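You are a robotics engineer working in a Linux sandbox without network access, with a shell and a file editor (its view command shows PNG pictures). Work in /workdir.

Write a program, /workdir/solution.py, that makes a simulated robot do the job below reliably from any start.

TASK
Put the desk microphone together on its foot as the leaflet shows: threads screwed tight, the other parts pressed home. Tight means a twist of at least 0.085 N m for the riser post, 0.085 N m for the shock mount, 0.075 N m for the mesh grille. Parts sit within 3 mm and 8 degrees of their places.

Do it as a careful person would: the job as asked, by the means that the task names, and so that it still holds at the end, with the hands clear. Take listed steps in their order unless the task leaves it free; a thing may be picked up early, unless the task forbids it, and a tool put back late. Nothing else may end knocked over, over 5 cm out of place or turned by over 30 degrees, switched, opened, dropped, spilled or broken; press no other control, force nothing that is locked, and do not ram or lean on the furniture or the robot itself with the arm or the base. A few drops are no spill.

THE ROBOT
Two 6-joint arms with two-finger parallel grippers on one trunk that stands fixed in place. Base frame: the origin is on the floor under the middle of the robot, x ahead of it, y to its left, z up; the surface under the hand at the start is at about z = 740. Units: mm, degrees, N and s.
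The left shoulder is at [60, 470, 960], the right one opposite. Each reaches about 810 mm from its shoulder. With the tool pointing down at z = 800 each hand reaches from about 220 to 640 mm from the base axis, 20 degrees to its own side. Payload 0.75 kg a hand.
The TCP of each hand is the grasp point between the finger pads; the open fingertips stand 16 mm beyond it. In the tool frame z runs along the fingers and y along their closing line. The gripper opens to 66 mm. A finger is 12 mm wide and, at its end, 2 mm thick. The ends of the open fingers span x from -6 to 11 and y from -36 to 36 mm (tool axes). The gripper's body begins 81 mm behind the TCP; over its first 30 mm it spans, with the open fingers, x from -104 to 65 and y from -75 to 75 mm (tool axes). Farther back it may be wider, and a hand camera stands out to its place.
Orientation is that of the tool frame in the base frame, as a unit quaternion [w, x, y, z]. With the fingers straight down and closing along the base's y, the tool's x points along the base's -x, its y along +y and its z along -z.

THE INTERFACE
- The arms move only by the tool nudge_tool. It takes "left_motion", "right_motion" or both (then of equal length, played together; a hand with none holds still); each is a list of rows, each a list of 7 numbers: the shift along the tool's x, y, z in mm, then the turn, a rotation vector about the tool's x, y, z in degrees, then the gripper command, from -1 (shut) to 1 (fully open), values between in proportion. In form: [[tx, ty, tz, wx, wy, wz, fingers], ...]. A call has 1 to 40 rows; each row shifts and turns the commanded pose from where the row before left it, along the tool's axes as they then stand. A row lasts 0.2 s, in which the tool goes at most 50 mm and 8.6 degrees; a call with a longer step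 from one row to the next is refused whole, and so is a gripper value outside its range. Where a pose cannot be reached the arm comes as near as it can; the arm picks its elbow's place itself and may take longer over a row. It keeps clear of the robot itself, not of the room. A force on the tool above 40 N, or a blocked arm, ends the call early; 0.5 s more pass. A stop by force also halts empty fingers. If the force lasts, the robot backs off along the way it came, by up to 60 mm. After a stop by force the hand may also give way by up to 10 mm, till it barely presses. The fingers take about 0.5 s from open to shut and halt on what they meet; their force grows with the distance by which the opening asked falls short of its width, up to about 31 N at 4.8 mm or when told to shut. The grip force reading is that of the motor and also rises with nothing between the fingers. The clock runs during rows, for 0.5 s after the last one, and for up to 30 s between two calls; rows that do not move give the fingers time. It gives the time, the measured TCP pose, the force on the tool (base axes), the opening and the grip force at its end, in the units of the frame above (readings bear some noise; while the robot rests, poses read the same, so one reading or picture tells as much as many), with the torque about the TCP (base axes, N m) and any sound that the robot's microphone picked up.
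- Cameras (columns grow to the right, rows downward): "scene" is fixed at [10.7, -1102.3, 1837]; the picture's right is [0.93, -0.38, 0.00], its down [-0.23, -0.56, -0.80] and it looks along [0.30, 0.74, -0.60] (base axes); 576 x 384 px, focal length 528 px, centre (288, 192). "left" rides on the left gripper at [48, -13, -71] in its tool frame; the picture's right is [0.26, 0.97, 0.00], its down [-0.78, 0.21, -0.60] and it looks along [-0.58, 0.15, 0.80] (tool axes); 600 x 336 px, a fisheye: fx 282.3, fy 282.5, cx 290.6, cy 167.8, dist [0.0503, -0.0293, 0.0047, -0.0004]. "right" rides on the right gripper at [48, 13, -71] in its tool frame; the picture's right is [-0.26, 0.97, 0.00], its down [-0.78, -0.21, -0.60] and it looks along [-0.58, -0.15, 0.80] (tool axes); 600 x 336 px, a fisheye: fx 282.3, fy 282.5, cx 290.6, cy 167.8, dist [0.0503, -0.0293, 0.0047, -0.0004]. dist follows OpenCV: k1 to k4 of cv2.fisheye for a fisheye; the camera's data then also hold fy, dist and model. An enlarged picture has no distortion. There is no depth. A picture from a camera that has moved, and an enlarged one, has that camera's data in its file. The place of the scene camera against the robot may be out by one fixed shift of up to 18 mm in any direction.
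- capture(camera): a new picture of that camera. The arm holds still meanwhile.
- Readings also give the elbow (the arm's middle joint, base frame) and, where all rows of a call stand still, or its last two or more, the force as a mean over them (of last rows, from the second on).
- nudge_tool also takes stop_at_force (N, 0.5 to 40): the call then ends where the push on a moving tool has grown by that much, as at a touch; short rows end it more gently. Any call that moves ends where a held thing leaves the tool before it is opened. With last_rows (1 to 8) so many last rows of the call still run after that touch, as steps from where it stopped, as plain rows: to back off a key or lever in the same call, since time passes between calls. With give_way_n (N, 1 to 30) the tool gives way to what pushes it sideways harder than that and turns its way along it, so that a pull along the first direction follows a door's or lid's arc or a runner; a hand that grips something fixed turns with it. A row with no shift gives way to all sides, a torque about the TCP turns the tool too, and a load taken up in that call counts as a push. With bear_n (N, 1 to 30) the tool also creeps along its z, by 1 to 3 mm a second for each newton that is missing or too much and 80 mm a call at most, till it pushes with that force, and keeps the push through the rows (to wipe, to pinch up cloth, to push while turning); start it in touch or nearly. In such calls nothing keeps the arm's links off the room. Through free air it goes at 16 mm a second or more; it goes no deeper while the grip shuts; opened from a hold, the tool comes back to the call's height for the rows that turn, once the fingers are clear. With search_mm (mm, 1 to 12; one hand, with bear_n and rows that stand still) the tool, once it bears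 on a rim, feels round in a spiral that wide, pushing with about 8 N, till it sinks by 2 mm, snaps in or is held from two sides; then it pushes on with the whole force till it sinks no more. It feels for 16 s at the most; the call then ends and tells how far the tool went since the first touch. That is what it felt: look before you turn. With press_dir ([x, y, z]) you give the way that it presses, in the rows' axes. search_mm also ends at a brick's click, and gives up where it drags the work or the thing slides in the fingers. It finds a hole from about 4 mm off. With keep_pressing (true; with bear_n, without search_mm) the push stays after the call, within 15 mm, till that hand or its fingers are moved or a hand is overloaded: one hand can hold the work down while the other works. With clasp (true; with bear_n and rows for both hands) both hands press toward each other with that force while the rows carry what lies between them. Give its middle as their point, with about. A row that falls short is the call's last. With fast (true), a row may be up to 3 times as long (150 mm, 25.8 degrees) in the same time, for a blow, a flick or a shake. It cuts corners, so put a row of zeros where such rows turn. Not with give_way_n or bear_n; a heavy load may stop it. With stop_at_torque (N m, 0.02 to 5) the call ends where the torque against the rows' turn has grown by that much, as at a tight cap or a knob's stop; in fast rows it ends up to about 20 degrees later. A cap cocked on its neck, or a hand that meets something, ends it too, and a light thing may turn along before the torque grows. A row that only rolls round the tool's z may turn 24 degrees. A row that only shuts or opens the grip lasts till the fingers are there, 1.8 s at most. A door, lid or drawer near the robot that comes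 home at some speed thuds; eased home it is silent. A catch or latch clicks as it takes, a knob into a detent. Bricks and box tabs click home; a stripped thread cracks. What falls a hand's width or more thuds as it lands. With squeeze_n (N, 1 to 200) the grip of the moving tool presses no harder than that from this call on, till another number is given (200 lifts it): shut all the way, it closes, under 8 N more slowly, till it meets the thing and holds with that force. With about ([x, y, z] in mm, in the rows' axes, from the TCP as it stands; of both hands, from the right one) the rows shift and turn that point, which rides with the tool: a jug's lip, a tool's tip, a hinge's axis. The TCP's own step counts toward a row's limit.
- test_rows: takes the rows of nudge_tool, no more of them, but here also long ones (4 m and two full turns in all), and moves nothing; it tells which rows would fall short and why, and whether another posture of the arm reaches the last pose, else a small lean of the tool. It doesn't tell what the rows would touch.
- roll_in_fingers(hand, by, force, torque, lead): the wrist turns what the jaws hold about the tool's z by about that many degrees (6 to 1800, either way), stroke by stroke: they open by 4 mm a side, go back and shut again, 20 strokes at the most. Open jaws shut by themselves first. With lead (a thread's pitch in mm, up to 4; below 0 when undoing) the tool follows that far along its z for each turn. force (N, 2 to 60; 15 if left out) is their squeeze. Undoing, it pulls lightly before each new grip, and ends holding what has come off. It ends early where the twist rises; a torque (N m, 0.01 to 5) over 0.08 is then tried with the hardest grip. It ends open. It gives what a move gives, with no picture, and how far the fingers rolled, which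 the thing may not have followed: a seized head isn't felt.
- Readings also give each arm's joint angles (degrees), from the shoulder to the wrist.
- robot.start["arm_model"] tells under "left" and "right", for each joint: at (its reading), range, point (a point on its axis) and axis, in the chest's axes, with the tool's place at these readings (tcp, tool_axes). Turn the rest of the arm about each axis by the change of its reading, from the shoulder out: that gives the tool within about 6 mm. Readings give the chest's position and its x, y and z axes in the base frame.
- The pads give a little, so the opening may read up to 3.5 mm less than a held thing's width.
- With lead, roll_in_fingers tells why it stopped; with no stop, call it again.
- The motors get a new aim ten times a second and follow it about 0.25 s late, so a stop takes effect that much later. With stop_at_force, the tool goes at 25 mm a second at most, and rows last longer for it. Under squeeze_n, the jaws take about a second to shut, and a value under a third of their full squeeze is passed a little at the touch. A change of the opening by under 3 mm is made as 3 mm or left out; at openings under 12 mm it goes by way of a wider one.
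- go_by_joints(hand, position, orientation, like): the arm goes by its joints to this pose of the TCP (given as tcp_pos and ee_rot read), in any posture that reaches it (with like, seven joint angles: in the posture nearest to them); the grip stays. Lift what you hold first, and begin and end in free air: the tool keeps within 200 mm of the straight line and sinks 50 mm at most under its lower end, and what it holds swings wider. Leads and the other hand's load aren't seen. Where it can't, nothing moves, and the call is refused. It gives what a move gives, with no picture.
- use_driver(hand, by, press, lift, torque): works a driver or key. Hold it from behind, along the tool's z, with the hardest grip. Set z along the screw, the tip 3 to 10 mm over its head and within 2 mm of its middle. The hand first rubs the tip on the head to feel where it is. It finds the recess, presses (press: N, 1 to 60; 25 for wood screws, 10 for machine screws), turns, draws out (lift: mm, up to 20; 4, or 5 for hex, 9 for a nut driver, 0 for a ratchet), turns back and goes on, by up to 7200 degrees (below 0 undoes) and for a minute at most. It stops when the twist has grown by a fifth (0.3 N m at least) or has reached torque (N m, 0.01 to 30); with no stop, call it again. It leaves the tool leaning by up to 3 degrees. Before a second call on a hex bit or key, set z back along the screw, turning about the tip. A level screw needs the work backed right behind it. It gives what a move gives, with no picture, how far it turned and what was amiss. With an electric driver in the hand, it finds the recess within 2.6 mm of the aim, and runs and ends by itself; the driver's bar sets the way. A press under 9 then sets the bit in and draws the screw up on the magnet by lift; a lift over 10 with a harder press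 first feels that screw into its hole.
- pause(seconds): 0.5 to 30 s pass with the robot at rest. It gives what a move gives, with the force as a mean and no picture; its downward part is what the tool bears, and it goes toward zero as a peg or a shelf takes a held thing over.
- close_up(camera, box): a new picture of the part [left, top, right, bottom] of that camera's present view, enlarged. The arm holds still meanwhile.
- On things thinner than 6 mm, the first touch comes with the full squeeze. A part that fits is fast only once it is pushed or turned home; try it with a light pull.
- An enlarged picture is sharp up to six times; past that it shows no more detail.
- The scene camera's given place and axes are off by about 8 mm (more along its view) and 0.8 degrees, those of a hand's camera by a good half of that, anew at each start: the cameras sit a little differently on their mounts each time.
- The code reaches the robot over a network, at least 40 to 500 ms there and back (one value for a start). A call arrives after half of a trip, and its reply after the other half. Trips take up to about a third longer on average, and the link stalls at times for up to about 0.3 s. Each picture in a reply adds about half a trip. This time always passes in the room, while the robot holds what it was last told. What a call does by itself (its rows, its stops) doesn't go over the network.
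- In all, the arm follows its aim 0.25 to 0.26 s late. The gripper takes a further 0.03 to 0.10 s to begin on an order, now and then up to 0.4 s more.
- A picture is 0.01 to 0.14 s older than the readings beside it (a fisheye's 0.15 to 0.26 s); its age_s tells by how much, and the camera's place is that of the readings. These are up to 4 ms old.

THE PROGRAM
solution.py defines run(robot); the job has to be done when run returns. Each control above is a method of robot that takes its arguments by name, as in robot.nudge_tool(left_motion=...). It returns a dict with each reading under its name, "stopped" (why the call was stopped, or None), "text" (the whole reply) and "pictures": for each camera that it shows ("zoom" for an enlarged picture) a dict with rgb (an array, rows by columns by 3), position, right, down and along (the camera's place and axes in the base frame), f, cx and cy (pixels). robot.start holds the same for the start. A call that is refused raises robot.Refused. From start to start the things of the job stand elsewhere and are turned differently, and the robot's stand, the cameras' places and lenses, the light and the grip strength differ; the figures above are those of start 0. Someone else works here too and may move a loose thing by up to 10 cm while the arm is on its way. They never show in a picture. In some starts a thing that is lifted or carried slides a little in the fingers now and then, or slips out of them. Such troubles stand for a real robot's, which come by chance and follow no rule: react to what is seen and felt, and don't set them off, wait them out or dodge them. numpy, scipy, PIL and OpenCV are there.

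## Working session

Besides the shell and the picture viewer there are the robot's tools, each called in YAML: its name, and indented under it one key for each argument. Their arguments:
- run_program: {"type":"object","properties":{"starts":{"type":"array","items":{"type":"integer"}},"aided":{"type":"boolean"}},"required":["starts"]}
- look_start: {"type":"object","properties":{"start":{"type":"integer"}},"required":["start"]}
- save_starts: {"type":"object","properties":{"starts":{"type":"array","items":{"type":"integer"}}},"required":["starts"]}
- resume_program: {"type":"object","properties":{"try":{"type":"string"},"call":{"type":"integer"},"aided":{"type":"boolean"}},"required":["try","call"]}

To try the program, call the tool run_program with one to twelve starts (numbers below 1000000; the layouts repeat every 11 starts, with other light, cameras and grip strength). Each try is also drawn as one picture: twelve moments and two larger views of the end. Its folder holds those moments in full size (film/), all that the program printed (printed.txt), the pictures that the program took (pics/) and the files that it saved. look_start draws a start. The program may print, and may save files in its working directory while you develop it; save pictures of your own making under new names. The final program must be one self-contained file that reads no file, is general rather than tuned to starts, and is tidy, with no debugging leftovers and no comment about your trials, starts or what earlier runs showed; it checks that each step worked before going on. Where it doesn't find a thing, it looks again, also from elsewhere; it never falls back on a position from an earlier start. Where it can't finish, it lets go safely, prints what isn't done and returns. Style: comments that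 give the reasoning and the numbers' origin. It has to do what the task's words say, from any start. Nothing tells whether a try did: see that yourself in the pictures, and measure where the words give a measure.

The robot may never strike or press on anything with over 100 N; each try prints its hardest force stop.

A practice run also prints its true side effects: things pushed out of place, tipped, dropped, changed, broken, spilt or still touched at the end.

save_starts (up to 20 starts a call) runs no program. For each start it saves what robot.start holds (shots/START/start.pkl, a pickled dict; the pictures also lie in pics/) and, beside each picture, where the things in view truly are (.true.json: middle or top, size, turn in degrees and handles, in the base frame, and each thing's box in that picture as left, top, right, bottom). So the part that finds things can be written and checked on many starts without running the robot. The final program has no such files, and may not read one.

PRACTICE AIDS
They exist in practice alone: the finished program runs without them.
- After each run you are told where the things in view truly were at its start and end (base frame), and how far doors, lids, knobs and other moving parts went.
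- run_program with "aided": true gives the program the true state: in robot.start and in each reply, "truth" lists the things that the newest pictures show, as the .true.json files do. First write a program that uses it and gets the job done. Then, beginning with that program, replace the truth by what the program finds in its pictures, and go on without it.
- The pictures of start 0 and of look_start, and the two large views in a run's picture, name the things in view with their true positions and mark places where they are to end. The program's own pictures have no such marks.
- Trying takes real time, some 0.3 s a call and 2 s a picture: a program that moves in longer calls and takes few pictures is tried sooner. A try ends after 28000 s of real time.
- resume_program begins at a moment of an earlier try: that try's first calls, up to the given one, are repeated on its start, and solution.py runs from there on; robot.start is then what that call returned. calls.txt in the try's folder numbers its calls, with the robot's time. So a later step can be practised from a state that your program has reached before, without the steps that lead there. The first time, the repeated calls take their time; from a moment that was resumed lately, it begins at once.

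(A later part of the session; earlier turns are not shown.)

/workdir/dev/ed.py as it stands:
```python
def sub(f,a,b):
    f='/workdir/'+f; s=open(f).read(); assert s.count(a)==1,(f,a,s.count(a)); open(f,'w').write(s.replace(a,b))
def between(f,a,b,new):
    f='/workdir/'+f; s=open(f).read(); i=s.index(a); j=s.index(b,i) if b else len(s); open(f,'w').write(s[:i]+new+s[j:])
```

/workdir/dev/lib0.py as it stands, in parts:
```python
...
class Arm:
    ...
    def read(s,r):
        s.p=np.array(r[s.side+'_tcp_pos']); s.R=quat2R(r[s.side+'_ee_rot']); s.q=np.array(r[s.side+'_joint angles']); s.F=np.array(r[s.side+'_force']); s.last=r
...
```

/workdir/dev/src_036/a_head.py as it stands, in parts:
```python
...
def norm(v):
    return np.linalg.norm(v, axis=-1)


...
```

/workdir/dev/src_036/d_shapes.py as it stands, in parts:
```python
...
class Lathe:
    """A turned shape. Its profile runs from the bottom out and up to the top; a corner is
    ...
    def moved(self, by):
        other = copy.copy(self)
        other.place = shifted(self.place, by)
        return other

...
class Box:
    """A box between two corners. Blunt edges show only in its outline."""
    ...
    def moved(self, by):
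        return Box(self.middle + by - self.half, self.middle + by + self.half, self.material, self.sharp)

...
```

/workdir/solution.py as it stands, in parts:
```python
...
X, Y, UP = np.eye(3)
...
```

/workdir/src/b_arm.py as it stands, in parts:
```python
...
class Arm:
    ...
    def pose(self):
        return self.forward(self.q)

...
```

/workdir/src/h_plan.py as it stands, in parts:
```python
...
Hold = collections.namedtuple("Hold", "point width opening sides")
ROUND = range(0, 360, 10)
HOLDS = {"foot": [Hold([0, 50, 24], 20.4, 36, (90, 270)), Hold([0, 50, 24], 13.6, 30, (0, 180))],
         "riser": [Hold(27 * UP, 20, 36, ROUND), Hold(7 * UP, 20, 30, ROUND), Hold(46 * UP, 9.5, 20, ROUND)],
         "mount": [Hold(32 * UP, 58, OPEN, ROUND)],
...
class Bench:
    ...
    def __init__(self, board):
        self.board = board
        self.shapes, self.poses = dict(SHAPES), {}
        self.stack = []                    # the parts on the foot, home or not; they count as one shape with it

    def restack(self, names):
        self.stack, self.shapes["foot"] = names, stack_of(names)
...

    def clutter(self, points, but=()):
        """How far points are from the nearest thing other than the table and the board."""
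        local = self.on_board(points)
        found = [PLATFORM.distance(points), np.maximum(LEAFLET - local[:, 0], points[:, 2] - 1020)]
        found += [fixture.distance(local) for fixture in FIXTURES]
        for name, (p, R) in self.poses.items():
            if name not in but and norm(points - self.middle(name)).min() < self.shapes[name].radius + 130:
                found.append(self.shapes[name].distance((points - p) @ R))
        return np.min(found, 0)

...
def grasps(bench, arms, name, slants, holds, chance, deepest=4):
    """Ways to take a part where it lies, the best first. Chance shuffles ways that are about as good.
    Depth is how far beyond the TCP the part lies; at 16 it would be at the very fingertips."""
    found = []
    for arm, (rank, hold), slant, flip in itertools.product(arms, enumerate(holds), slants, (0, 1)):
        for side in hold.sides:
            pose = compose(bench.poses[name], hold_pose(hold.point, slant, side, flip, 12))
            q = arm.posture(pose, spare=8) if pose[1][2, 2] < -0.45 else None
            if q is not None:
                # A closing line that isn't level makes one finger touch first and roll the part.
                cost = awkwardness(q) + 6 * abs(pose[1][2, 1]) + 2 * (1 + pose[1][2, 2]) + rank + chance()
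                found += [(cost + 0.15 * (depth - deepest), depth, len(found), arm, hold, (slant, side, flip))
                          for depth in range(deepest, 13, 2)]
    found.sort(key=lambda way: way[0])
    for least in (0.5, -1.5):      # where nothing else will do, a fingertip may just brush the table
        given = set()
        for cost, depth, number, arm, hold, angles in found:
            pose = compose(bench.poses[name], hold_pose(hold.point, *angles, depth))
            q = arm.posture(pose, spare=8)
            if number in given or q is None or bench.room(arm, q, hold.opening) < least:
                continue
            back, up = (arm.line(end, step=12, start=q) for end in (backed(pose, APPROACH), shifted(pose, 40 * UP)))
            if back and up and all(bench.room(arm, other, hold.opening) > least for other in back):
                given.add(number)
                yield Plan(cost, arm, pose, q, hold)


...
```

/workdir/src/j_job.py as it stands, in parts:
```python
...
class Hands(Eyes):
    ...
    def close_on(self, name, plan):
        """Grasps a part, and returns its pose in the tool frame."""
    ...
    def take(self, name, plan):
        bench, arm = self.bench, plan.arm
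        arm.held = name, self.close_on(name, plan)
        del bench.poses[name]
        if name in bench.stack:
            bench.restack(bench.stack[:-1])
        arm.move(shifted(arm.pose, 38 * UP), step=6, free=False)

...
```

View /tmp/fx.png

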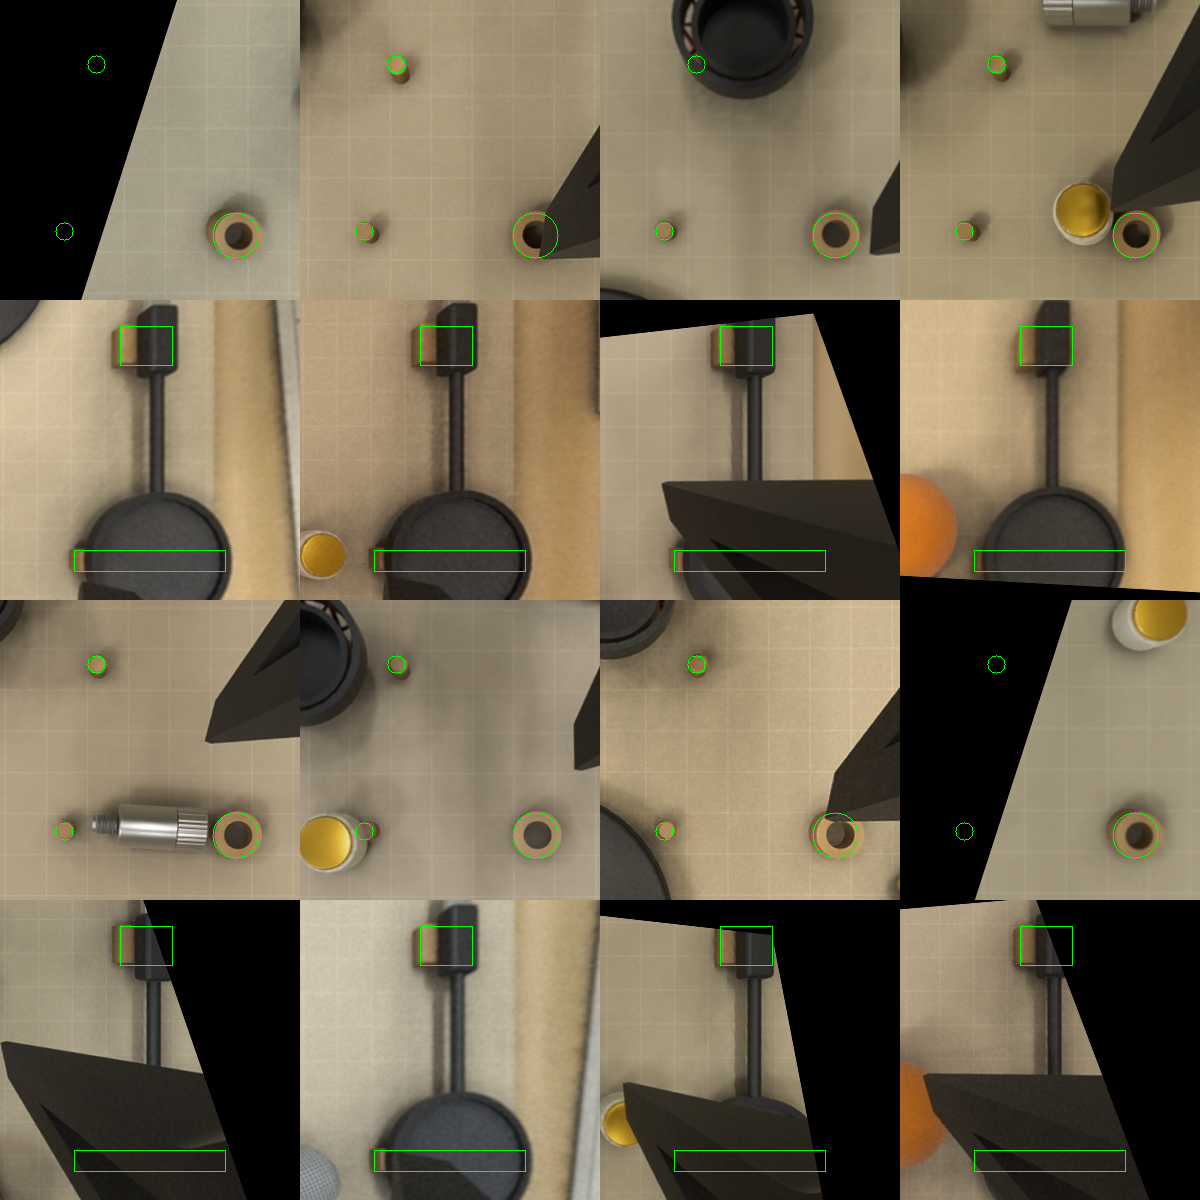

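```bash
cd /workdir; cat dev/fake.py; cat > /tmp/e1.py <<'E'
exec(open('/workdir/dev/ed.py').read())
h='src/h_plan.py'
between(h,'# What stands on the board, in its frame','# The robot\'s platform ends','''# What stands on the board, measured in its frame: two pegs and a ring, and the pop filter's two rests.
FIXTURES = ([Lathe(*((r, z, 0, "") for r, z in [(0, 0), (radius, 0), (radius, height), (0, height)])).moved([x, y, 0])
             for x, y, radius, height in [(-70, 112, 4.5, 9), (-55, 190, 4.5, 9), (10, 110, 11, 12)]]
            + [Box((63, -67, 0), (93, -45, 10), ""), Box((37, -184, 0), (123, -172, 13), "")])
''')
E
cat dev/ed.py; python3 /tmp/e1.py; sed -n 5,20p src/h_plan.py
```

```text
# kinematic dry run of the planning with true poses
import sys,time,traceback; sys.path.insert(0,'/workdir/dev')
from gt import *
G=src(); globals().update({k:v for k,v in G.items() if not k.startswith('__')}); GT=pickle.load(open('dev/gt.pkl','rb'))
G['say']=lambda *a:print('   ',*a) if VERB and not str(a[0]).startswith('  ') else None; G['truth']=lambda *a:''; G['status']=lambda *a:None; G['save_state']=lambda *a,**k:None; G['MAX_SETBACKS']=2
VERB='-v' in sys.argv
class R:
    class Refused(Exception): pass
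def follow(s,path,**k):
    s.reading=path[-1]-s.offset; s.rows=getattr(s,'rows',0)+len(path)
    if s.opening>0: s.width=s.opening
def grip(s,o,**k): s.opening=o; s.width=o if o else JOB.hold.width; return s.width
Arm.follow=follow; Arm.grip=grip; Arm.relax=lambda s:None; Arm.wait=lambda s,r=0:None
Arm.settle=lambda s,g,*a,**k:np.zeros(3)
Job.look=lambda s,*a:1
def study(s,n):
    b=s.bench; s.use(s.nearest_arm(b.middle(n))); sh=b.shapes[n]; V=s.views(n,b.middle(n),135+min(110,sh.radius),0)
    if len(V)<2: print('      only',len(V),'views',n)
Job.study=study; Job.confirm=lambda s,*a,**k:None; Job.look_in_hand=lambda s,p:True
def fasten(s,n):
    s.arm.move(shifted(s.arm.pose,-s.off_seat(n)[2]*UP)); s.let_go(); s.bench.poses[n]=s.bench.seat(n)
    if n in THREADS or n=='filter' and '-r' not in sys.argv: s.felt.add(n)
Job.screw=Job.press=fasten; Job.push=lambda s,n,*a:s.felt.add(n)
def sits(s,n):
    V=s.views(n,s.bench.seat(n)[0]+20*UP,190,65,slope=58)
    if len(V)<2: print('      only',len(V),'views check',n)
    return True
Job.sits=sits
_co=Job.close_on
def co(s,n,p): TAKES.append('%s%s%.0f'%(n[:4],p.arm.side[0].upper(),p.cost)); return _co(s,n,p)
Job.close_on=co
for s in [int(a) for a in sys.argv[1:] if a[0]!='-']:
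    r=R(); r.start=pickle.load(open(f'shots/{s%11}/start.pkl','rb')); JOB=j=Job(r); TAKES=[]
    board,cal=pickle.load(open(f'runs/013_start{s}/cal.pkl','rb'))
    for a,c in zip(j.arms,cal): a.offset,a.shift,a.mount=c; a.reading=PARKED-a.offset
    j.bench=Bench(board); j.bench.poses={n:v[0] for n,v in GT[s].items()}; t0=time.time()
    try: j.assemble()
    except Exception: print(" | ".join(l.split(" in ")[-1] for l in traceback.format_exc().split("\n") if "File" in l or "Error" in l))
    print(s,'%.0fs'%(time.time()-t0),sum(getattr(a,'rows',0) for a in j.arms),*TAKES,flush=True)
def sub(f,a,b):
    f='/workdir/'+f; s=open(f).read(); assert s.count(a)==1,(f,a,s.count(a)); open(f,'w').write(s.replace(a,b))
def between(f,a,b,new):
    f='/workdir/'+f; s=open(f).read(); i=s.index(a); j=s.index(b,i) if b else len(s); open(f,'w').write(s[:i]+new+s[j:])
# The hand behind the fingers as balls (x, y, z, radius) in the tool frame, from side views of it:
# the rail, the wrist, and the block on its back. The camera's ball is added for each hand.
HAND_BALLS = np.array([(x, y, -94, 15) for x in (-12, 16) for y in range(-62, 63, 31)]
                      + [(0, 0, -130, 36), (0, 0, -165, 36), (0, 0, -200, 38), (-50, 0, -118, 20), (-88, 0, -116, 33)], float)
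# What stands on the board, measured in its frame: two pegs and a ring, and the pop filter's two rests.
FIXTURES = ([Lathe(*((r, z, 0, "") for r, z in [(0, 0), (radius, 0), (radius, height), (0, height)])).moved([x, y, 0])
             for x, y, radius, height in [(-70, 112, 4.5, 9), (-55, 190, 4.5, 9), (10, 110, 11, 12)]]
            + [Box((63, -67, 0), (93, -45, 10), ""), Box((37, -184, 0), (123, -172, 13), "")])
# The robot's platform ends at x = 175 and z = 835; the robot guards it by its uncorrected readings.
PLATFORM = Box((-400, -900, 0), (190, 900, 848), "black")
LEAFLET = BOARD_HALF[0] + 45       # it leans back from about this far behind the board's middle
PAD = np.array([3.0, 0, 0])        # the pads' middle line lies beside the TCP
APPROACH = 60.0                    # how far back along the tool a grasp or a release begins and ends

# Threads need the hand straight above them, which it can be only within 600 mm of its shoulder.
# So the foot is slid to this place, where both hands can be; no loose part may lie near it.
```

```bash
cd /workdir; cat > /tmp/e2.py <<'E'
exec(open('/workdir/dev/ed.py').read())
h='src/h_plan.py'; j='src/j_job.py'
sub(h,'''they count as one shape with it
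''','''they count as one shape with it
        self.missed = []                   # where the open fingers were to be in grasps that have just failed
''')
sub(h,'''    def clutter(self, points, but=()):''','''    def jaws(self, name, hold, pose):
        """Where the open fingers flank a part in a grasp."""
        p, R = self.poses[name]
        return p + R @ hold.point + np.outer([-0.5, 0.5], hold.opening * pose[1][:, 1])

    def hopeless(self, jaws):
        """Whether a finger has failed twice within its own width of there; something unseen may be in its way."""
        return sum(norm(jaws[:, None] - other).min() < 12 for other in self.missed) >= 2

    def clutter(self, points, but=()):''')
sub(h,'''            if q is not None:
                # A closing line''','''            if q is not None and not bench.hopeless(bench.jaws(name, hold, pose)):
                # A closing line''')
sub(j,'''        arm.held = name, self.close_on(name, plan)
''','''        bench.missed.append(bench.jaws(name, plan.hold, plan.pose))
        arm.held = name, self.close_on(name, plan)
        bench.missed.clear()
''')
E
python3 /tmp/e2.py; nproc; for s in 11 12 13 14 15 16 17 18 19 20 21; do echo $s; done | xargs -P 4 -n 1 timeout 500 python3 dev/fake.py
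```

```text
2
14 41s 2208 grilR1 footL1 riseL2 riseL2 riseL0 mounL0 bodyL1 bodyL1 bodyL0 capsL0 grilR0 foamR0 foamR0 filtR6 filtR0
13 52s 2319 riseR2 footL0 riseR2 riseR0 mounL0 bodyL7 bodyL3 bodyL1 bodyL0 capsL1 capsL0 grilR4 grilR0 foamR0 filtR7 filtR1
11 57s 2123 footL1 riseR2 riseR0 mounL3 bodyL0 bodyL1 bodyL0 capsL0 grilL4 grilL2 grilL0 foamR0 filtR7 filtR0
12 58s 2124 grilR0 footL1 riseL3 riseL2 riseL0 mounL0 bodyL1 bodyL0 capsR0 capsR0 grilR0 foamR0 filtR7 filtR1
15 46s 2073 footR1 riseL3 riseL0 mounL0 bodyL2 bodyL1 bodyL0 capsL2 capsL0 grilR0 grilR0 foamR0 filtR4 filtR1
17 35s 1832 footL1 riseR4 riseR0 mounL0 bodyL4 bodyL0 capsR0 grilR0 grilR0 foamR0 filtR4 filtR0
16 46s 2042 footL1 riseL5 riseL0 mounL0 bodyL1 bodyL1 bodyL0 capsL0 grilR0 grilR0 grilR0 foamR0 filtR6 filtR0
18 41s 2052 footL0 riseL4 riseL0 mounL0 bodyL2 bodyL1 bodyL0 capsL0 grilR1 grilR0 foamR0 foamR0 filtR7 filtR0
19 27s 1890 capsL0 footL0 riseL2 riseL0 mounL0 bodyL0 bodyL1 bodyL0 capsL0 grilR0 grilR0 foamR0 filtR6 filtR0
20 27s 2008 riseR3 footR1 riseR0 mounL0 bodyL1 bodyL0 capsL0 grilR2 grilR0 foamR0 filtR4 filtR1
21 23s 2090 footR0 riseL2 riseL0 mounL0 bodyL0 bodyL1 bodyL0 capsR2 capsR0 grilR1 grilR0 foamR0 filtR4 filtR0
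```

```bash
cd /workdir; head -5 runs/044_start89/calls.txt | cut -c1-300; for s in 83 89 90; do echo == $s; grep -n -i -B4 -A3 "stopped\|limit" runs/044_start$s/calls.txt | grep -vi "torque" | cut -c1-220 | head -60; done; grep -h Setback runs/044_start8[1-9]/printed.txt runs/044_start9*/printed.txt | cut -c1-150
```

```text
1 8.4 s go_by_joints
2 10.7 s go_by_joints
3 12.5 s go_by_joints
4 13.8 s nudge_tool
5 14.1 s close_up
== 83
== 89
== 90
Setback: the right arm was stopped: stopped in row 1 (right hand): the held thing left the tool; the commanded pose is now the measured one.
Setback: the foot is not where it was.
Setback: the mount doesn't lie in the fingers as it should.
Setback: the left arm was stopped: stopped in row 7 (left hand): the force on the tool passed its limit at 40 N (the readings are from after the stop)
Setback: the grille can't be brought to its place as it is held.
Setback: the left arm was stopped: out of reach.
Setback: the left arm was stopped: stopped in row 20 (left hand): the force on the tool passed its limit at 40 N (the readings are from after the stop
Setback: the left arm was stopped: stopped in row 6 (left hand): the force on the tool passed its limit at 49 N (the readings are from after the stop)
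Setback: the left arm was stopped: stopped in row 2 (left hand): the force on the tool passed its limit at 41 N (the readings are from after the stop)
Setback: the fingers shut to 18.9 mm on the riser.
Setback: the right arm was stopped: stopped in row 20 (right hand): the held thing left the tool; the commanded pose is now the measured one.
Setback: the left arm was stopped: stopped in row 1 (left hand): the force on the tool passed its limit at 40 N (the readings are from after the stop)
```

```bash
cd /workdir; python3 - <<'E'
exec(open('/workdir/dev/ed.py').read())
sub('src/h_plan.py','Hold(46 * UP, 9.5, 20, ROUND)','Hold(48 * UP, 9.5, 20, ROUND)')
E
./build.sh dev/log.py dev/dbg.py dev/full.py; cat build.sh final.sh dev/full.py dev/dbg.py; python3 -c "import ast;ast.parse(open('solution.py').read())"
```

```text
#!/bin/bash
# build.sh dev-files...
cd /workdir; for f in src/*.py "$@"; do cat $f; echo; echo; done > solution.py; python3 -m py_compile solution.py
#!/bin/bash
# builds the stripped program
cd /workdir; python3 - <<'PY'
import glob,re
parts=[''.join(l for l in open(f) if not l.rstrip().endswith('#D')).strip('\n') for f in sorted(glob.glob('src/*.py'))]
open('solution.py','w').write('\n\n\n'.join(parts)+'\n')
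PY
python3 -m py_compile solution.py && wc solution.py
_run=run
def run(robot): harness(robot,_run)


# ---- development only ----
TN={'foot':'stand foot','riser':'riser post','mount':'shock mount','body':'microphone body','capsule':'microphone capsule','grille':'mesh grille','foam':'foam windscreen','filter':'pop filter'}
LOGF=open('dbg.txt','w'); ROBOT=None; MAX_SETBACKS=5
def say(*a): print('%4d %3d'%(len(ROBOT.log)-1,ROBOT.npic),*a,file=LOGF,flush=True)
def truth(job,n):
    t=ROBOT.truth.get(TN[n]); return t and '<%d %d %d y%d t%d>'%(*t['centre'],t['yaw'],t['tilt']) or ''
def status(job,tag,n):
    a=job.arm; r=ROBOT.log[-1][2]; P=compose(a.pose,a.held[1]) if a.held else job.bench.poses[n]
    ex=[l[:110] for l in r['text'].split('\n') if l and not l.startswith(('left','right','chest','time','truth','stops so far')) and 'of its own' not in l][:3]
    say(tag,P[0]-job.bench.seat(n)[0],'F',a.force,'Tz %.2f'%a.torque,'w',a.width,truth(job,n),truth(job,'foot'),*ex)
def save_state(job,tag,**kw):
    A=[{k:v for k,v in a.__dict__.items() if k!='robot'} for a in job.arms]
    J={k:v for k,v in job.__dict__.items() if k not in('robot','arms','arm','bench','filter_arm','hold')}
    pickle.dump((A,J,job.arms.index(job.arm),0,job.hold and tuple(job.hold),(job.bench.board,job.bench.stack),job.bench.poses,ROBOT.truth,dict(ROBOT.start),kw),open('state_%d_%s.pkl'%(len(ROBOT.log)-1+BASE,tag),'wb')); say('STATE',tag,len(ROBOT.log)-1+BASE)
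BASE=0
import builtins
def print(*a,**k): builtins.print(*a,**k) if k or not str(a[0]).startswith('Setback') else None
def load_state(robot,f):
    global BASE
    BASE=int(f.split('state_')[1].split('_')[0])
    A,J,i,k,hold,board,poses,T,start,kw=pickle.load(open(f,'rb')); robot.start=start; robot.truth={**T,**robot.truth}
    job=Job.__new__(Job); job.__dict__.update(J); job.robot=robot; job.arms=[]
    for d in A: a=Arm.__new__(Arm); a.__dict__.update(d); a.robot=robot; job.arms.append(a)
    job.arm=job.arms[i]; job.hold=hold and Hold(*hold); job.bench=Bench(board[0]); job.bench.poses=poses
    job.bench.restack(board[1]); return job,kw
def harness(robot,f):
    global ROBOT
    ROBOT=Log(robot); t0=time.time(); c0=time.process_time()
    try: f(ROBOT)
    except Exception: traceback.print_exc(file=LOGF); builtins.print(traceback.format_exc()[-70:])
    finally: say('END robot %.0f s, real %.0f s, cpu %.0f s'%(ROBOT.t,time.time()-t0,time.process_time()-c0)); ROBOT.save()
def resumed(robot,runs,tag):
    import glob
    for f in glob.glob('/workdir/runs/%s_start*/state_*_%s.pkl'%(runs,tag)):
        n=int(f.split('state_')[1].split('_')[0]); d=f.rsplit('/',1)[0]
        t=[l.split() for l in open(d+'/calls.txt') if l.split()[0]==str(n)]
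        if t and abs(float(t[0][1])-robot.start['time_s'])<2.5 and all(abs(a['reading']-np.delete(robot.start[a['side']+'_joint angles'],2)).max()<1.5 for S in [pickle.load(open(f,'rb'))] for a in [S[0][S[2]]]): say('resumed',f); return load_state(robot,f)
    raise Exception('no state %s'%robot.start['time_s'])
```

run_program:
  starts: [80,83,89,90]

```text
start 80: the program ran to its end; ended at 2287 s after 866 calls; force stops 0; side effects: none; picture: runs/045_start80/film.png
truly, at the start (base frame, mm): stand foot middle [426.0, 118.0, 764.0], turned -172.0 degrees; riser post middle [512.0, 345.0, 758.0], turned -1.0 degrees; shock mount middle [397.0, 320.0, 767.0], turned 151.0 degrees; microphone body middle [619.0, 302.0, 767.0], turned 151.0 degrees; microphone capsule middle [503.0, 244.0, 763.0], turned 85.0 degrees; mesh grille middle [334.0, 19.0, 760.0], turned -156.0 degrees; foam windscreen middle [505.0, -43.0, 778.0], turned 19.0 degrees; pop filter middle [591.0, 7.0, 765.0], turned -1.0 degrees; beige project board middle [515.0, 126.0, 750.0], turned -91.0 degrees
truly, at the end (base frame, mm): stand foot middle [302.0, 14.0, 756.0], turned 18.0 degrees; riser post middle [302.0, 14.0, 784.0], turned -30.0 degrees; shock mount middle [302.0, 14.0, 817.0], turned 87.0 degrees; microphone body middle [302.0, 14.0, 849.0], turned -2.0 degrees; microphone capsule middle [302.0, 14.0, 890.0], turned 65.0 degrees; mesh grille middle [302.0, 14.0, 903.0], turned 122.0 degrees; foam windscreen middle [302.0, 14.0, 919.0], turned -3.0 degrees; pop filter middle [318.0, -34.0, 853.0], turned -162.0 degrees
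The microphone is put together.

start 83: the program ran to its end; ended at 1493 s after 674 calls; force stops 2, the hardest at 40 N; side effects: none; picture: runs/045_start83/film.png
truly, at the start (base frame, mm): stand foot middle [442.0, 11.0, 763.0], turned -5.0 degrees; riser post middle [520.0, -171.0, 758.0], turned 107.0 degrees; shock mount middle [483.0, 160.0, 767.0], turned 145.0 degrees; microphone body middle [644.0, 7.0, 767.0], turned -147.0 degrees; microphone capsule middle [577.0, -209.0, 763.0], turned -11.0 degrees; mesh grille middle [447.0, -274.0, 768.0], turned 120.0 degrees; foam windscreen middle [541.0, -337.0, 770.0], turned -153.0 degrees; pop filter middle [650.0, -176.0, 765.0], turned -1.0 degrees; beige project board middle [574.0, -57.0, 750.0], turned -91.0 degrees
truly, at the end (base frame, mm): stand foot middle [308.0, 5.0, 756.0], turned 33.0 degrees; riser post middle [308.0, 5.0, 784.0], turned -20.0 degrees; shock mount middle [308.0, 5.0, 817.0], turned 99.0 degrees; microphone body middle [308.0, 5.0, 849.0], turned -49.0 degrees; mesh grille middle [308.0, 5.0, 903.0], turned 137.0 degrees; foam windscreen middle [308.0, 5.0, 919.0], turned -103.0 degrees; pop filter middle [336.0, -38.0, 853.0], turned -146.0 degrees; teal t-shirt middle [580.0, 670.0, 742.0], its own corners (two of the hem, then the upper outer ends) [[213.0, 919.0, 742.0], [213.0, 421.0, 742.0], [763.0, 308.0, 741.0], [762.0, 1032.0, 741.0]], the middle of its top edge [893.0, 670.0, 742.0], 100% lying open
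The microphone is put together.

start 89: the program ran to its end; ended at 1772 s after 760 calls; force stops 0; side effects: none; picture: runs/045_start89/film.png
truly, at the start (base frame, mm): stand foot middle [479.0, 67.0, 764.0], turned 167.0 degrees; riser post middle [643.0, 329.0, 755.0], turned 89.0 degrees; shock mount middle [445.0, 281.0, 767.0], turned 41.0 degrees; microphone body middle [635.0, 201.0, 767.0], turned -167.0 degrees; microphone capsule middle [564.0, -105.0, 763.0], turned -13.0 degrees; mesh grille middle [367.0, -90.0, 760.0], turned 87.0 degrees; foam windscreen middle [535.0, -195.0, 775.0], turned -104.0 degrees; pop filter middle [643.0, -48.0, 765.0], turned 0.0 degrees; beige project board middle [565.0, 70.0, 750.0], turned -90.0 degrees
truly, at the end (base frame, mm): stand foot middle [304.0, 7.0, 756.0], turned 26.0 degrees; riser post middle [304.0, 7.0, 784.0], turned -151.0 degrees; shock mount middle [304.0, 7.0, 817.0], turned 7.0 degrees; microphone body middle [304.0, 7.0, 849.0], turned -8.0 degrees; mesh grille middle [304.0, 7.0, 903.0], turned 152.0 degrees; pop filter middle [326.0, -39.0, 853.0], turned -156.0 degrees
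The microphone is put together.

start 90: the program ran to its end; ended at 1834 s after 796 calls; force stops 0; side effects: none; picture: runs/045_start90/film.png
truly, at the start (base frame, mm): stand foot middle [459.0, 90.0, 764.0], turned -1.0 degrees; riser post middle [455.0, -24.0, 758.0], turned 121.0 degrees; shock mount middle [533.0, 266.0, 767.0], turned 129.0 degrees; microphone body middle [667.0, 90.0, 767.0], turned -180.0 degrees; microphone capsule middle [567.0, 67.0, 763.0], turned 174.0 degrees; mesh grille middle [507.0, -168.0, 768.0], turned -68.0 degrees; foam windscreen middle [423.0, -138.0, 775.0], turned -111.0 degrees; pop filter middle [643.0, -48.0, 765.0], turned 0.0 degrees; beige project board middle [565.0, 70.0, 750.0], turned -90.0 degrees
truly, at the end (base frame, mm): stand foot middle [302.0, 10.0, 756.0], turned 17.0 degrees; riser post middle [302.0, 10.0, 784.0], turned 93.0 degrees; shock mount middle [302.0, 10.0, 817.0], turned 57.0 degrees; microphone body middle [302.0, 10.0, 849.0], turned 143.0 degrees; microphone capsule middle [302.0, 10.0, 890.0], turned 57.0 degrees; foam windscreen middle [302.0, 10.0, 919.0], turned -76.0 degrees; pop filter middle [317.0, -38.0, 853.0], turned -163.0 degrees
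The microphone is put together.
```

```bash
cd /workdir; for s in 80 83 89 90; do echo == $s; grep -a "TROUBLE\|END\|nudge" runs/045_start$s/dbg.txt | cut -c1-200; done; grep -a -B8 -A6 "TROUBLE" runs/045_start83/dbg.txt | cut -c1-230
```

```text
== 80
  94  33 TROUBLE the right arm was stopped: stopped in row 10 (right hand): the held thing left the tool; the commanded pose is now the measured one 
 110  38 TROUBLE the grille is not where it was 
 166  50 TROUBLE the left arm was stopped: stopped in row 9 (left hand): the held thing left the tool; the commanded pose is now the measured one 
 251  75 TROUBLE the left arm was stopped: stopped in row 9 (left hand): the held thing left the tool; the commanded pose is now the measured one 
 866 200 END robot 2287 s, real 3136 s, cpu 270 s
== 83
 215  55 TROUBLE the mount is not where it was 
 349  81 TROUBLE the left arm was stopped: stopped in row 6 (left hand): the force on the tool passed its limit at 40 N (the readings are from after the stop); the commanded pose is now the measured o
 353  82 TROUBLE the left arm was stopped: stopped in row 6 (left hand): the force on the tool passed its limit at 40 N (the readings are from after the stop); the commanded pose is now the measured o
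 674 155 END robot 1493 s, real 2241 s, cpu 216 s
== 89
 760 161 END robot 1772 s, real 2504 s, cpu 216 s
== 90
 370  79 TROUBLE the left arm was stopped: stopped in row 6 (left hand): the held thing left the tool; the commanded pose is now the measured one 
 796 175 END robot 1834 s, real 2643 s, cpu 230 s
 193  50   width 18.8
 196  50   stroke 13 True 3.6 [-0.8   0.44 -0.3 ] F [0.1 1.5 3.2] Tz 0.16 w 18.8   stopped in row 3 (right hand): the torque grew by the amount asked; the commanded pose is now the measured one
 201  50   twist 0.225 
 208  52 check riser 0.66 [-0.43  0.47  0.29] 0.0 foot [305.86   2.91 739.67]   0.96
 208  52 STATE begin_mount 208
 213  54 study mount 1.3 0.72 [475.47 162.09 747.94] [0.01 0.   1.  ] 97 
 213  54 take mount left [36.31 46.27 71.67  0.73 62.49 22.68] 0.1 [ 0.  0. 32.]
 215  55   confirm mount 0.03 [ 0.28 -0.9   0.06] [0.01 0.   1.  ]
 215  55 TROUBLE the mount is not where it was 
 220  57 study foot 1.15 0.55 [305.26   4.74 739.38] [ 0.   -0.01  1.  ] -55 
 220  57 STATE begin_mount 220
 224  59 study mount 0.49 0.15 [508.8  123.53 759.63] [-0.85 -0.17  0.49] 38 
 230  62   searched mount 160 1.18 [497.23 106.19 771.25] 
 234  64 study mount 1.32 0.72 [497.88 106.6  747.32] [0. 0. 1.] 66 
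 234  64 take mount left [39.76 58.02 48.36  0.17 73.72  5.7 ] 0.1 [ 0.  0. 32.]
--
 330  76   twist 0.466 
 337  78 check mount 0.5 [-0.07 -0.51  1.53] 0.3 foot [302.04   4.93 739.06]   1.1
 337  78 STATE begin_body 337
 341  80 study body 0.99 0.65 [657.12 -18.27 767.02] [-0.55  0.83  0.  ] -126 
 341  80 take body left [ 36.18  68.16  43.57  22.38  21.61 -42.26] 4.3 [ 0.  0. 45.]
 343  81   confirm body 0.69 [ 0.24 -0.01 -0.7 ] [-0.55  0.83  0.  ]
 346  81   at [ 0.49  0.27 -0.14] [-16.5  11.    5.9]
 347  81   width 37.1
 349  81 TROUBLE the left arm was stopped: stopped in row 6 (left hand): the force on the tool passed its limit at 40 N (the readings are from after the stop); the commanded pose is now the measured one 
 352  82   in hand body [0.78, 0.37, 0.46, 0.44, 0.28, 0.17, 0.34, 0.29, 0.45, 0.43, 0.78] [ 2.78 -0.67  6.23] [ 0.68 -0.01 -0.73] was [3.27 0.   5.91] [ 0.67  0.   -0.74] 37.1
 353  82 TROUBLE the left arm was stopped: stopped in row 6 (left hand): the force on the tool passed its limit at 40 N (the readings are from after the stop); the commanded pose is now the measured one 
 356  83   in hand body [0.76, 0.42, 0.42, 0.44, 0.23, 0.14, 0.4, 0.54, 0.55, 0.36, 0.76] [ 2.8  -0.85  6.26] [ 0.68 -0.   -0.74] was [ 2.78 -0.67  6.23] [ 0.68 -0.01 -0.73] 37.1
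 358  84   in hand body [0.74, 0.36, 0.36, 0.39, 0.24, 0.11, 0.29, 0.31, 0.41, 0.32, 0.74] [ 2.88 -0.82  6.03] [ 0.68 -0.   -0.74] was [ 2.8  -0.85  6.26] [ 0.68 -0.   -0.74] 37.1
 362  84 put body [ 31.    57.84  58.79  14.58 103.36  19.32] [-0.65  0.12  0.28] [-9.6  6.5  2.1]
 368  86 study foot 1.17 0.36 [302.52   5.3  739.7 ] [-0.  0.  1.] -57 
 368  86 STATE begin_body 368
 372  88 study body 1.12 0.42 [397.22 208.41 740.68] [-0.03  0.01  1.  ] 80 
```

```bash
cd /workdir; cat src/c_board.py src/e_fit.py
```

```text
# ---------------------------------------------------------------------------------------------
# Pictures, the board, and the calibration of the arms on its grid
# ---------------------------------------------------------------------------------------------

# The project board as measured in pictures: 250 x 500 mm, 8 mm thick, with a 20 mm grid drawn
# from its middle. Its own frame lies in the middle of its top, with y along the long side.
BOARD_HALF = np.array([125.0, 250.0])
BOARD_Z = TABLE_Z + 8
CELL = 20.0


def camera_pose(picture):
    u, _, v = np.linalg.svd(np.stack([picture["right"], picture["down"], picture["along"]], 1))
    return np.array(picture["position"], float), u @ v


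class View:
    """A picture without distortion and the pose of its camera."""

    def __init__(self, picture, pose, arm=None):
        self.rgb, self.f, self.pose, self.arm = picture["rgb"], picture["f"], pose, arm
        self.centre = np.array([picture["cx"], picture["cy"]]) - 0.5
        self.size = np.array(self.rgb.shape[1::-1])
        self.distance = (pose[0][2] - BOARD_Z) / max(-pose[1][2, 2], 0.6)      # to what it shows, roughly
        self.plain, self.blur = self.rgb, (None, None)      # for finding edges
        self.hidden = np.zeros(self.rgb.shape[:2], np.uint8)      # behind the hand's own fingers
        if arm:
            self.reading = arm.reading
            for finger in fingers(arm.width, grown=1.2):
                for piece in np.concatenate([finger[:, :-1], finger[:, 1:]]).swapaxes(0, 1):      # slice by slice
                    self.fill(self.hidden, piece, arm.mount)

    @property
    def log(self):
        return np.log(self.rgb.astype(np.float32) + 8)      # in logs, light and shade only add

    def clues(self):
        return Clues(self)

    def project(self, points, pose=None):
        p, R = pose or self.pose
        local = (points - p) @ R
        return local[..., :2] / np.maximum(local[..., 2:], 1e-3) * self.f + self.centre

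    def fill(self, mask, points, pose=None):
        """Marks the pixels of the convex thing that some points span."""
        p, R = pose or self.pose
        points = points[(points - p) @ R[:, 2] > 8]      # in front of the lens
        if len(points):
            cv2.fillConvexPoly(mask, cv2.convexHull(np.clip(self.project(points, pose), -2e4, 2e4).astype(np.int32)), 1)

    def cover(self, lumps, pose):
        """The pixels that some lumps of a shape take up."""
        mask = np.zeros_like(self.hidden)
        for points in lumps:
            self.fill(mask, points @ pose[1].T + pose[0])
        return mask

    def rays(self, pixels):
        """Directions of pixels in the camera's axes."""
        return np.concatenate([(pixels - self.centre) / self.f, np.ones(pixels.shape[:-1] + (1,))], -1)

    def shows(self, pixels, border=2):
        return np.all((pixels >= border) & (pixels <= self.size - 1 - border), -1)

    def free(self, pixels):
        return self.shows(pixels, 4) & (self.sample(self.hidden, pixels) == 0)

    def blurred(self, step):
        """The picture in logs, fit to be read at steps of so many pixels."""
        level = int(np.round(np.log2(step)))
        if level != self.blur[0]:
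            self.blur = level, cv2.GaussianBlur(np.log(self.plain.astype(np.float32) + 8), (0, 0), 0.7 * 2 ** level)
        return self.blur[1]

    def merge_holes(self):
        """A mesh's holes, 2 mm apart, would give edges everywhere. So the holes are spread over it in red and
        blue, and the wire in green: that paints it an even green, and leaves all else as it is."""
        size = int(1.3 * self.f / self.distance) * 2 + 1
        disc = cv2.getStructuringElement(cv2.MORPH_ELLIPSE, (size, size))
        self.plain = cv2.morphologyEx(self.rgb, cv2.MORPH_OPEN, disc)
        self.plain[..., 1] = cv2.morphologyEx(self.rgb[..., 1], cv2.MORPH_CLOSE, disc)

    def sample(self, image, pixels):
        """Nearest values of an image; pixels outside take the border's."""
        u, v = np.moveaxis(np.clip(pixels + 0.5, 0, self.size - 1).astype(int), -1, 0)
        return image[v, u]


def outline_votes(view, camera, places):
    """For each place of the board's middle (camera in the board's axes), along how much of its
    outline the picture turns from the greyish board to the yellower wood."""
    smooth = cv2.GaussianBlur(view.log, (0, 0), 1.2)
    yellow = np.where(smooth.mean(-1) > np.log(55), smooth[..., 0] - smooth[..., 2], np.nan)
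    points, outward = [], []
    for axis, side in itertools.product((0, 1), (-1, 1)):
        for along in np.arange(4 - BOARD_HALF[1 - axis], BOARD_HALF[1 - axis], 8):
            outward.append(side * np.eye(3)[axis])
            points.append(outward[-1] * BOARD_HALF[axis] + along * np.eye(3)[1 - axis])
    inside, outside = (view.project(places[:, None] + points + by * np.array(outward), camera) for by in (-4, 4))
    step = view.sample(yellow, outside) - view.sample(yellow, inside)
    return ((step > 0.1) & (step < 0.7) & view.shows(inside) & view.shows(outside)).sum(1)


def find_board(view):
    """The board's pose in a picture of the scene camera, as good as that camera's: some 3 cm."""
    places = np.array([[x, y, BOARD_Z] for x in range(380, 760, 4) for y in range(-300, 300, 8)])
    best = 0, None
    for yaw in range(-12, 13, 3):
        R = about_z(yaw)
        votes = outline_votes(view, compose(inverse((np.zeros(3), R)), view.pose), places @ R)
        if votes.max() > best[0]:
            best = votes.max(), (places[votes.argmax()], R)
    return best[1] if best[0] >= 40 else None      # a fifth of the outline


def grid_points(view, camera):
    """Rays to points on the grid's faint lines, which coordinate each line fixes, and weights."""
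    fine = 0.5
    x, y = np.meshgrid(*(np.arange(-half - 40, half + 40, fine) for half in BOARD_HALF), indexing="ij")
    plane = np.stack([x, y, 0 * x], -1)
    pixels = view.project(plane, camera).astype(np.float32)
    sharp = view.f * camera[0][2] / ((plane - camera[0]) ** 2).sum(-1) > 0.55      # pixels per mm
    grey = view.log.mean(-1)
    soft = cv2.GaussianBlur(view.log, (0, 0), 1.5)
    clutter = ((ndimage.gaussian_gradient_magnitude(grey, 1.6) > 0.022) | (soft.mean(-1) < np.log(60))
               | (soft[..., 0] - soft[..., 2] < 0.05))          # edges, dark things, grey things
    clutter = ndimage.maximum_filter(clutter, 7)
    usable = ndimage.minimum_filter(view.shows(pixels) & sharp & ~view.sample(clutter, pixels), 7)
    flat = cv2.remap(grey, pixels, None, cv2.INTER_LINEAR)
    found = []
    for axis in (0, 1):
        # Lines are few grey levels above the grain, so they are smoothed along their length.
        ridge = -ndimage.gaussian_filter(flat, np.roll([1.3, 5], axis), order=np.roll([2, 0], axis))
        before, after = np.roll(ridge, 1, axis), np.roll(ridge, -1, axis)
        crest = usable & (ridge > 0.0012) & (ridge >= ndimage.maximum_filter1d(ridge, 21, axis))
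        crest &= np.indices(crest.shape)[1 - axis] % 8 == 0
        exact = (before - after)[crest] / (2 * (before + after - 2 * ridge)[crest] - 1e-9) * fine
        rays = view.rays(view.project(plane[crest] + exact[:, None] * np.eye(3)[axis], camera))
        found.append((rays, np.full(len(rays), axis), np.minimum(ridge[crest] / 0.004, 1)))
    return [np.concatenate(column) for column in zip(*found)]


def fit_grid(view, camera):
    """The camera's pose in the board's frame, up to whole cells, from a guess that may be 8 degrees
    out: the fit starts on a clear patch of grid and grows from it. None without enough grid."""
    rays, axis, weight = grid_points(view, camera)
    if len(rays) < 150:
        return None

    def on_board(change):
        p, directions = camera[0] + change[3:], rays @ (turn(change[:3]) @ camera[1]).T
        return (p - directions * (p[2] / directions[:, 2])[:, None])[:, :2]

    def across(change):
        return on_board(change)[np.arange(len(rays)), axis]

    spots = on_board(np.zeros(6))
    seeds = spots[::max(1, len(spots) // 150)]
    near = np.exp(-0.5 * (norm(seeds[:, None] - spots) / 22) ** 2)
    phase = weight * np.exp(2j * np.pi * across(np.zeros(6)) / CELL)
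    waves = np.stack([near[:, axis == k] @ phase[axis == k] for k in (0, 1)], 1)
    promise = np.abs(waves).prod(1)
    prior = np.diag(1 / np.array([4, 4, 4, 30, 30, 10.0]) ** 2)
    best = 0, None
    for _ in range(3):
        seed = promise.argmax()
        promise *= norm(seeds - seeds[seed]) > 50
        first = np.r_[0, 0, 0, -np.angle(waves[seed]) * CELL / (2 * np.pi), 0]
        change = first.copy()
        for radius, limit in np.repeat([(25, 4.5), (30, 3), (40, 3), (55, 2.3), (75, 2.3), (100, 2.3), (140, 1.8),
                                        (200, 1.5), (300, 1.5), (600, 1), (600, 0.75)], 2, 0):
            now = across(change)
            J = np.stack([(across(change + 0.01 * e) - now) / 0.01 for e in np.eye(6)], 1)
            miss = (now + CELL / 2) % CELL - CELL / 2
            w = weight * (norm(spots - seeds[seed]) < radius) * np.maximum(0, 1 - (miss / limit) ** 2) ** 2 / 0.09
            change -= np.linalg.solve(J.T @ (J * w[:, None]) + prior, J.T @ (w * miss) + prior @ (change - first))
        count = min(((np.abs(miss) < 0.4) & (axis == k)).sum() for k in (0, 1))
        if count > best[0]:
            best = count, (camera[0] + change[3:], turn(change[:3]) @ camera[1])
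    return best[1] if best[0] >= 70 else None


def calibrate(arm, views, board):
    """Fits the arm's joint offsets and its camera's mount to pictures of the grid.
    Returns the board's pose as this arm finds it, and how many pictures agree with the fit."""
    seen = [(view, fit_grid(view, compose(inverse(board), view.pose))) for view in views]
    seen = [(view, camera) for view, camera in seen if camera is not None]
    if len(seen) < 4:
        return board, 0
    # Offsets of joints 2 to 6 (the first one's goes into the board's pose), the mount's shift and
    # turn, the board's shift and turn; the spreads are those that the robot's description gives.
    spread = np.r_[[3.0] * 5, [4.0] * 3, [0.4] * 3, 50, 50, 1, 5]

    def apply(x):
        arm.offset = np.r_[0, x[:5]]
        arm.mount = arm.given_mount[0] + x[5:8], arm.given_mount[1] @ turn(x[8:11])
        return board[0] + x[11:14], board[1] @ about_z(x[14])

    def misses(x):
        to_board = inverse(apply(x))
        rows = []
        for view, camera in seen:
            p, R = compose(to_board, compose(arm.forward(view.reading + arm.offset), arm.mount))
            rows.append(np.r_[p - camera[0], turn_of(R @ camera[1].T)])
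        return np.array(rows)

    def solve(x, sideways):
        cells = np.round(misses(x)[:, :2] / CELL) * CELL
        scale = np.array([sideways, sideways, 0.4, 0.06, 0.06, 0.06])
        scaled = lambda x: ((misses(x) - np.pad(cells, ((0, 0), (0, 4)))) / scale).ravel()
        # Large misses count less and less, so that one bad picture does not spoil the rest.
        return least_squares(lambda x: np.r_[np.arcsinh(scaled(x)), x / spread], x, x_scale=spread).x

    # Tilt and height don't depend on which cell is which; they fix the offsets well enough to tell.
    x = solve(np.zeros(15), 1e4)
    phase = np.angle(np.exp(2j * np.pi * misses(x)[:, :2] / CELL).sum(0)) * CELL / (2 * np.pi)
    x[11:14] += apply(x)[1] @ np.r_[phase, 0]
    x = solve(solve(x, 2.0), 0.4)
    miss = misses(x)
    miss[:, :2] = (miss[:, :2] + CELL / 2) % CELL - CELL / 2
    agreeing = ((norm(miss[:, :3]) < 1.5) & (norm(miss[:, 3:]) < 0.3)).sum()
    # The board's outline tells the whole cells.
    board = apply(x)
    cells = CELL * np.array([[i, j, 0] for i in range(-5, 6) for j in range(-5, 6)])
    votes = 0
    for view in views:
        view.pose = compose(arm.forward(view.reading + arm.offset), arm.mount)
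        votes = votes + outline_votes(view, compose(inverse(board), view.pose), cells)
    return shifted(board, board[1] @ cells[votes.argmax()]), agreeing


def join_arms(arms, boards):
    """Each arm found the board in a frame of its own. Returns the one pose of the board that puts
    both shoulders where they are given, and turns and shifts the arms to agree with it."""
    left, right = (board[1].T @ (arm.shoulder - board[0]) for arm, board in zip(arms, boards))
    R = about_z(bearing(arms[0].shoulder - arms[1].shoulder) - bearing(left - right))
    p = (arms[0].shoulder + arms[1].shoulder - R @ (left + right)) / 2
    p[2] = BOARD_Z
    for arm, board, shoulder in zip(arms, boards, (left, right)):
        arm.offset[0] = arm.sign * bearing((R @ board[1].T)[:, 0])
        arm.shift = p + R @ shoulder - arm.shoulder
    return p, R


PARKED = np.array([-10.0, -20, 110, 0, 85, 0])      # beside the work, hand down, over the table

# Where the hand's camera looks for calibration, and how: the spot on the board (y toward the arm's
# own side), the tool's lean away from the shoulder and across that way, and its roll. Offsets show
# only in postures that differ; together the views also cover the arm's half of the board.
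SURVEY = [(-70, 190, 0, 0, 0), (20, 200, 25, -20, 50), (-20, 130, 10, 25, 110), (40, 60, 35, 10, 40),
          (-60, 20, 15, -25, -10), (30, 90, 30, -10, -60), (-60, 130, -5, 15, -110), (-40, 60, 20, 20, -30)]


def survey_postures(arm, board):
    for x, y, outward, across, roll in SURVEY:
        spot = board[0] + board[1] @ [x, -arm.sign * y, 0]
        away = about_z(bearing(spot - arm.shoulder))
        for more in (0, 10, 20, 30):
            R = away @ turn([arm.sign * across, -outward - more, 0]) @ about_z(arm.sign * roll) @ TOOL_DOWN
            sight = R @ arm.mount[1] @ unit([0, -0.25, 1])      # the free part of the picture
            # The TCP stays 150 mm over the board: well above the parts even with 35 mm of error.
            height = 150 + (R @ arm.mount[0])[2]
            p = spot + sight * height / sight[2] - R @ arm.mount[0]
            q = arm.posture((p, R))
            if q is not None and p[0] < board[0][0] + 60:
                yield q
                break


def find_edges(view, pixels, across, reach, scale):
    """Edges in the picture across the expected lines: their offsets in pixels, and how clear they
    are from 0 to 1. Reach is in mm, scale in pixels per mm."""
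    step = max(0.8, reach * scale / 12)
    offsets = step * np.arange(-14, 15)
    along = across[:, ::-1] * [1, -1]
    spread = max(1.5, 0.6 * scale) * np.linspace(-1.5, 1.5, 4)      # evens out grain and the mesh's holes
    places = pixels[:, None, None] + offsets[:, None, None] * across[:, None, None] + spread[:, None] * along[:, None, None]
    colours = cv2.remap(view.blurred(step), places.reshape(len(pixels), -1, 2).astype(np.float32), None,
                        cv2.INTER_LINEAR, borderMode=cv2.BORDER_REPLICATE).reshape(places.shape[:-1] + (3,)).mean(2)
    change = colours[:, 2:] - colours[:, :-2]
    # Shadows change only the brightness, so a change of hue counts three times as much.
    grey = change.mean(-1, keepdims=True)
    strength = np.sqrt(grey[..., 0] ** 2 + 9 * ((change - grey) ** 2).mean(-1))
    before, here, after = strength[:, :-2], strength[:, 1:-1], strength[:, 2:]
    exact = offsets[2:-2] + step * np.clip((before - after) / (2 * (before + after - 2 * here) - 1e-9), -0.5, 0.5)
    return exact, (here >= before) * (here > after) * here ** 2 / (here ** 2 + 0.12 ** 2)


def match_lines(shape, pose, view, reach):
    """Pairs the shape's lines with edges in a view. Returns the points, the direction in which each
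    is measured, its miss in mm, and how well an edge supports it."""
    eye = view.pose[0]
    points, along = shape.outline((eye - pose[0]) @ pose[1])
    points, along = points @ pose[1].T + pose[0], along @ pose[1].T
    pixels = view.project(points)
    free = view.free(pixels)
    points, along, pixels = points[free], along[free], pixels[free]
    if len(points) < 8:
        return np.zeros((0, 3)), np.zeros((0, 3)), np.zeros(0), np.zeros(0)
    across = unit(view.project(points + along) - pixels)[:, ::-1] * [1, -1]
    way = unit(np.cross(along, points - eye))
    scales = ((view.project(points + way) - pixels) * across).sum(-1)
    scale = np.median(np.abs(scales))
    offsets, clear = find_edges(view, pixels, across, reach, scale)
    weights = clear * np.exp(-0.5 * (offsets / max(0.4 * reach * scale, 0.9)) ** 2)
    miss = (weights ** 2 * offsets).sum(1) / ((weights ** 2).sum(1) + 1e-9) / scales
    return points, way, miss, weights.max(1)


def fit_pose(shape, pose, views, doubt, axes=np.eye(3), reaches=(6, 4, 3, 2, 1.5, 1, 1)):
    """Moves a shape till its lines lie on the edges in the views. Doubt is how far the first pose may
    be out, in mm along and degrees about some axes. Returns the pose and the share of its lines that
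    edges support."""
    axes = np.kron(np.eye(2), axes)
    prior = axes / np.square(doubt) @ axes.T
    total = np.zeros(6)
    support = np.zeros(0)
    for reach in reaches:
        middle = pose[0] + pose[1] @ shape.middle
        A, b, support = prior.copy(), -prior @ total, np.zeros(0)
        for view in views:
            points, way, miss, weight = match_lines(shape, pose, view, reach)
            J = np.hstack([way, np.radians(np.cross(points - middle, way))])
            # Errors along a line go together, so a view counts as some 20 measurements. Each is
            # as good as 1/600 of the camera's distance, or as a third of the reach.
            error = np.hypot(norm(middle - view.pose[0]) / 600, reach / 3)
            w = weight * 20 / max(len(points), 60) / error ** 2
            A, b, support = A + J.T @ (J * w[:, None]), b + J.T @ (w * miss), np.r_[support, weight]
        change = np.linalg.solve(A, b)
        total += change
        R = turn(change[3:]) @ pose[1]
        pose = middle + change[:3] - R @ shape.middle, R
    return pose, support.mean() if len(support) else 0.0
```

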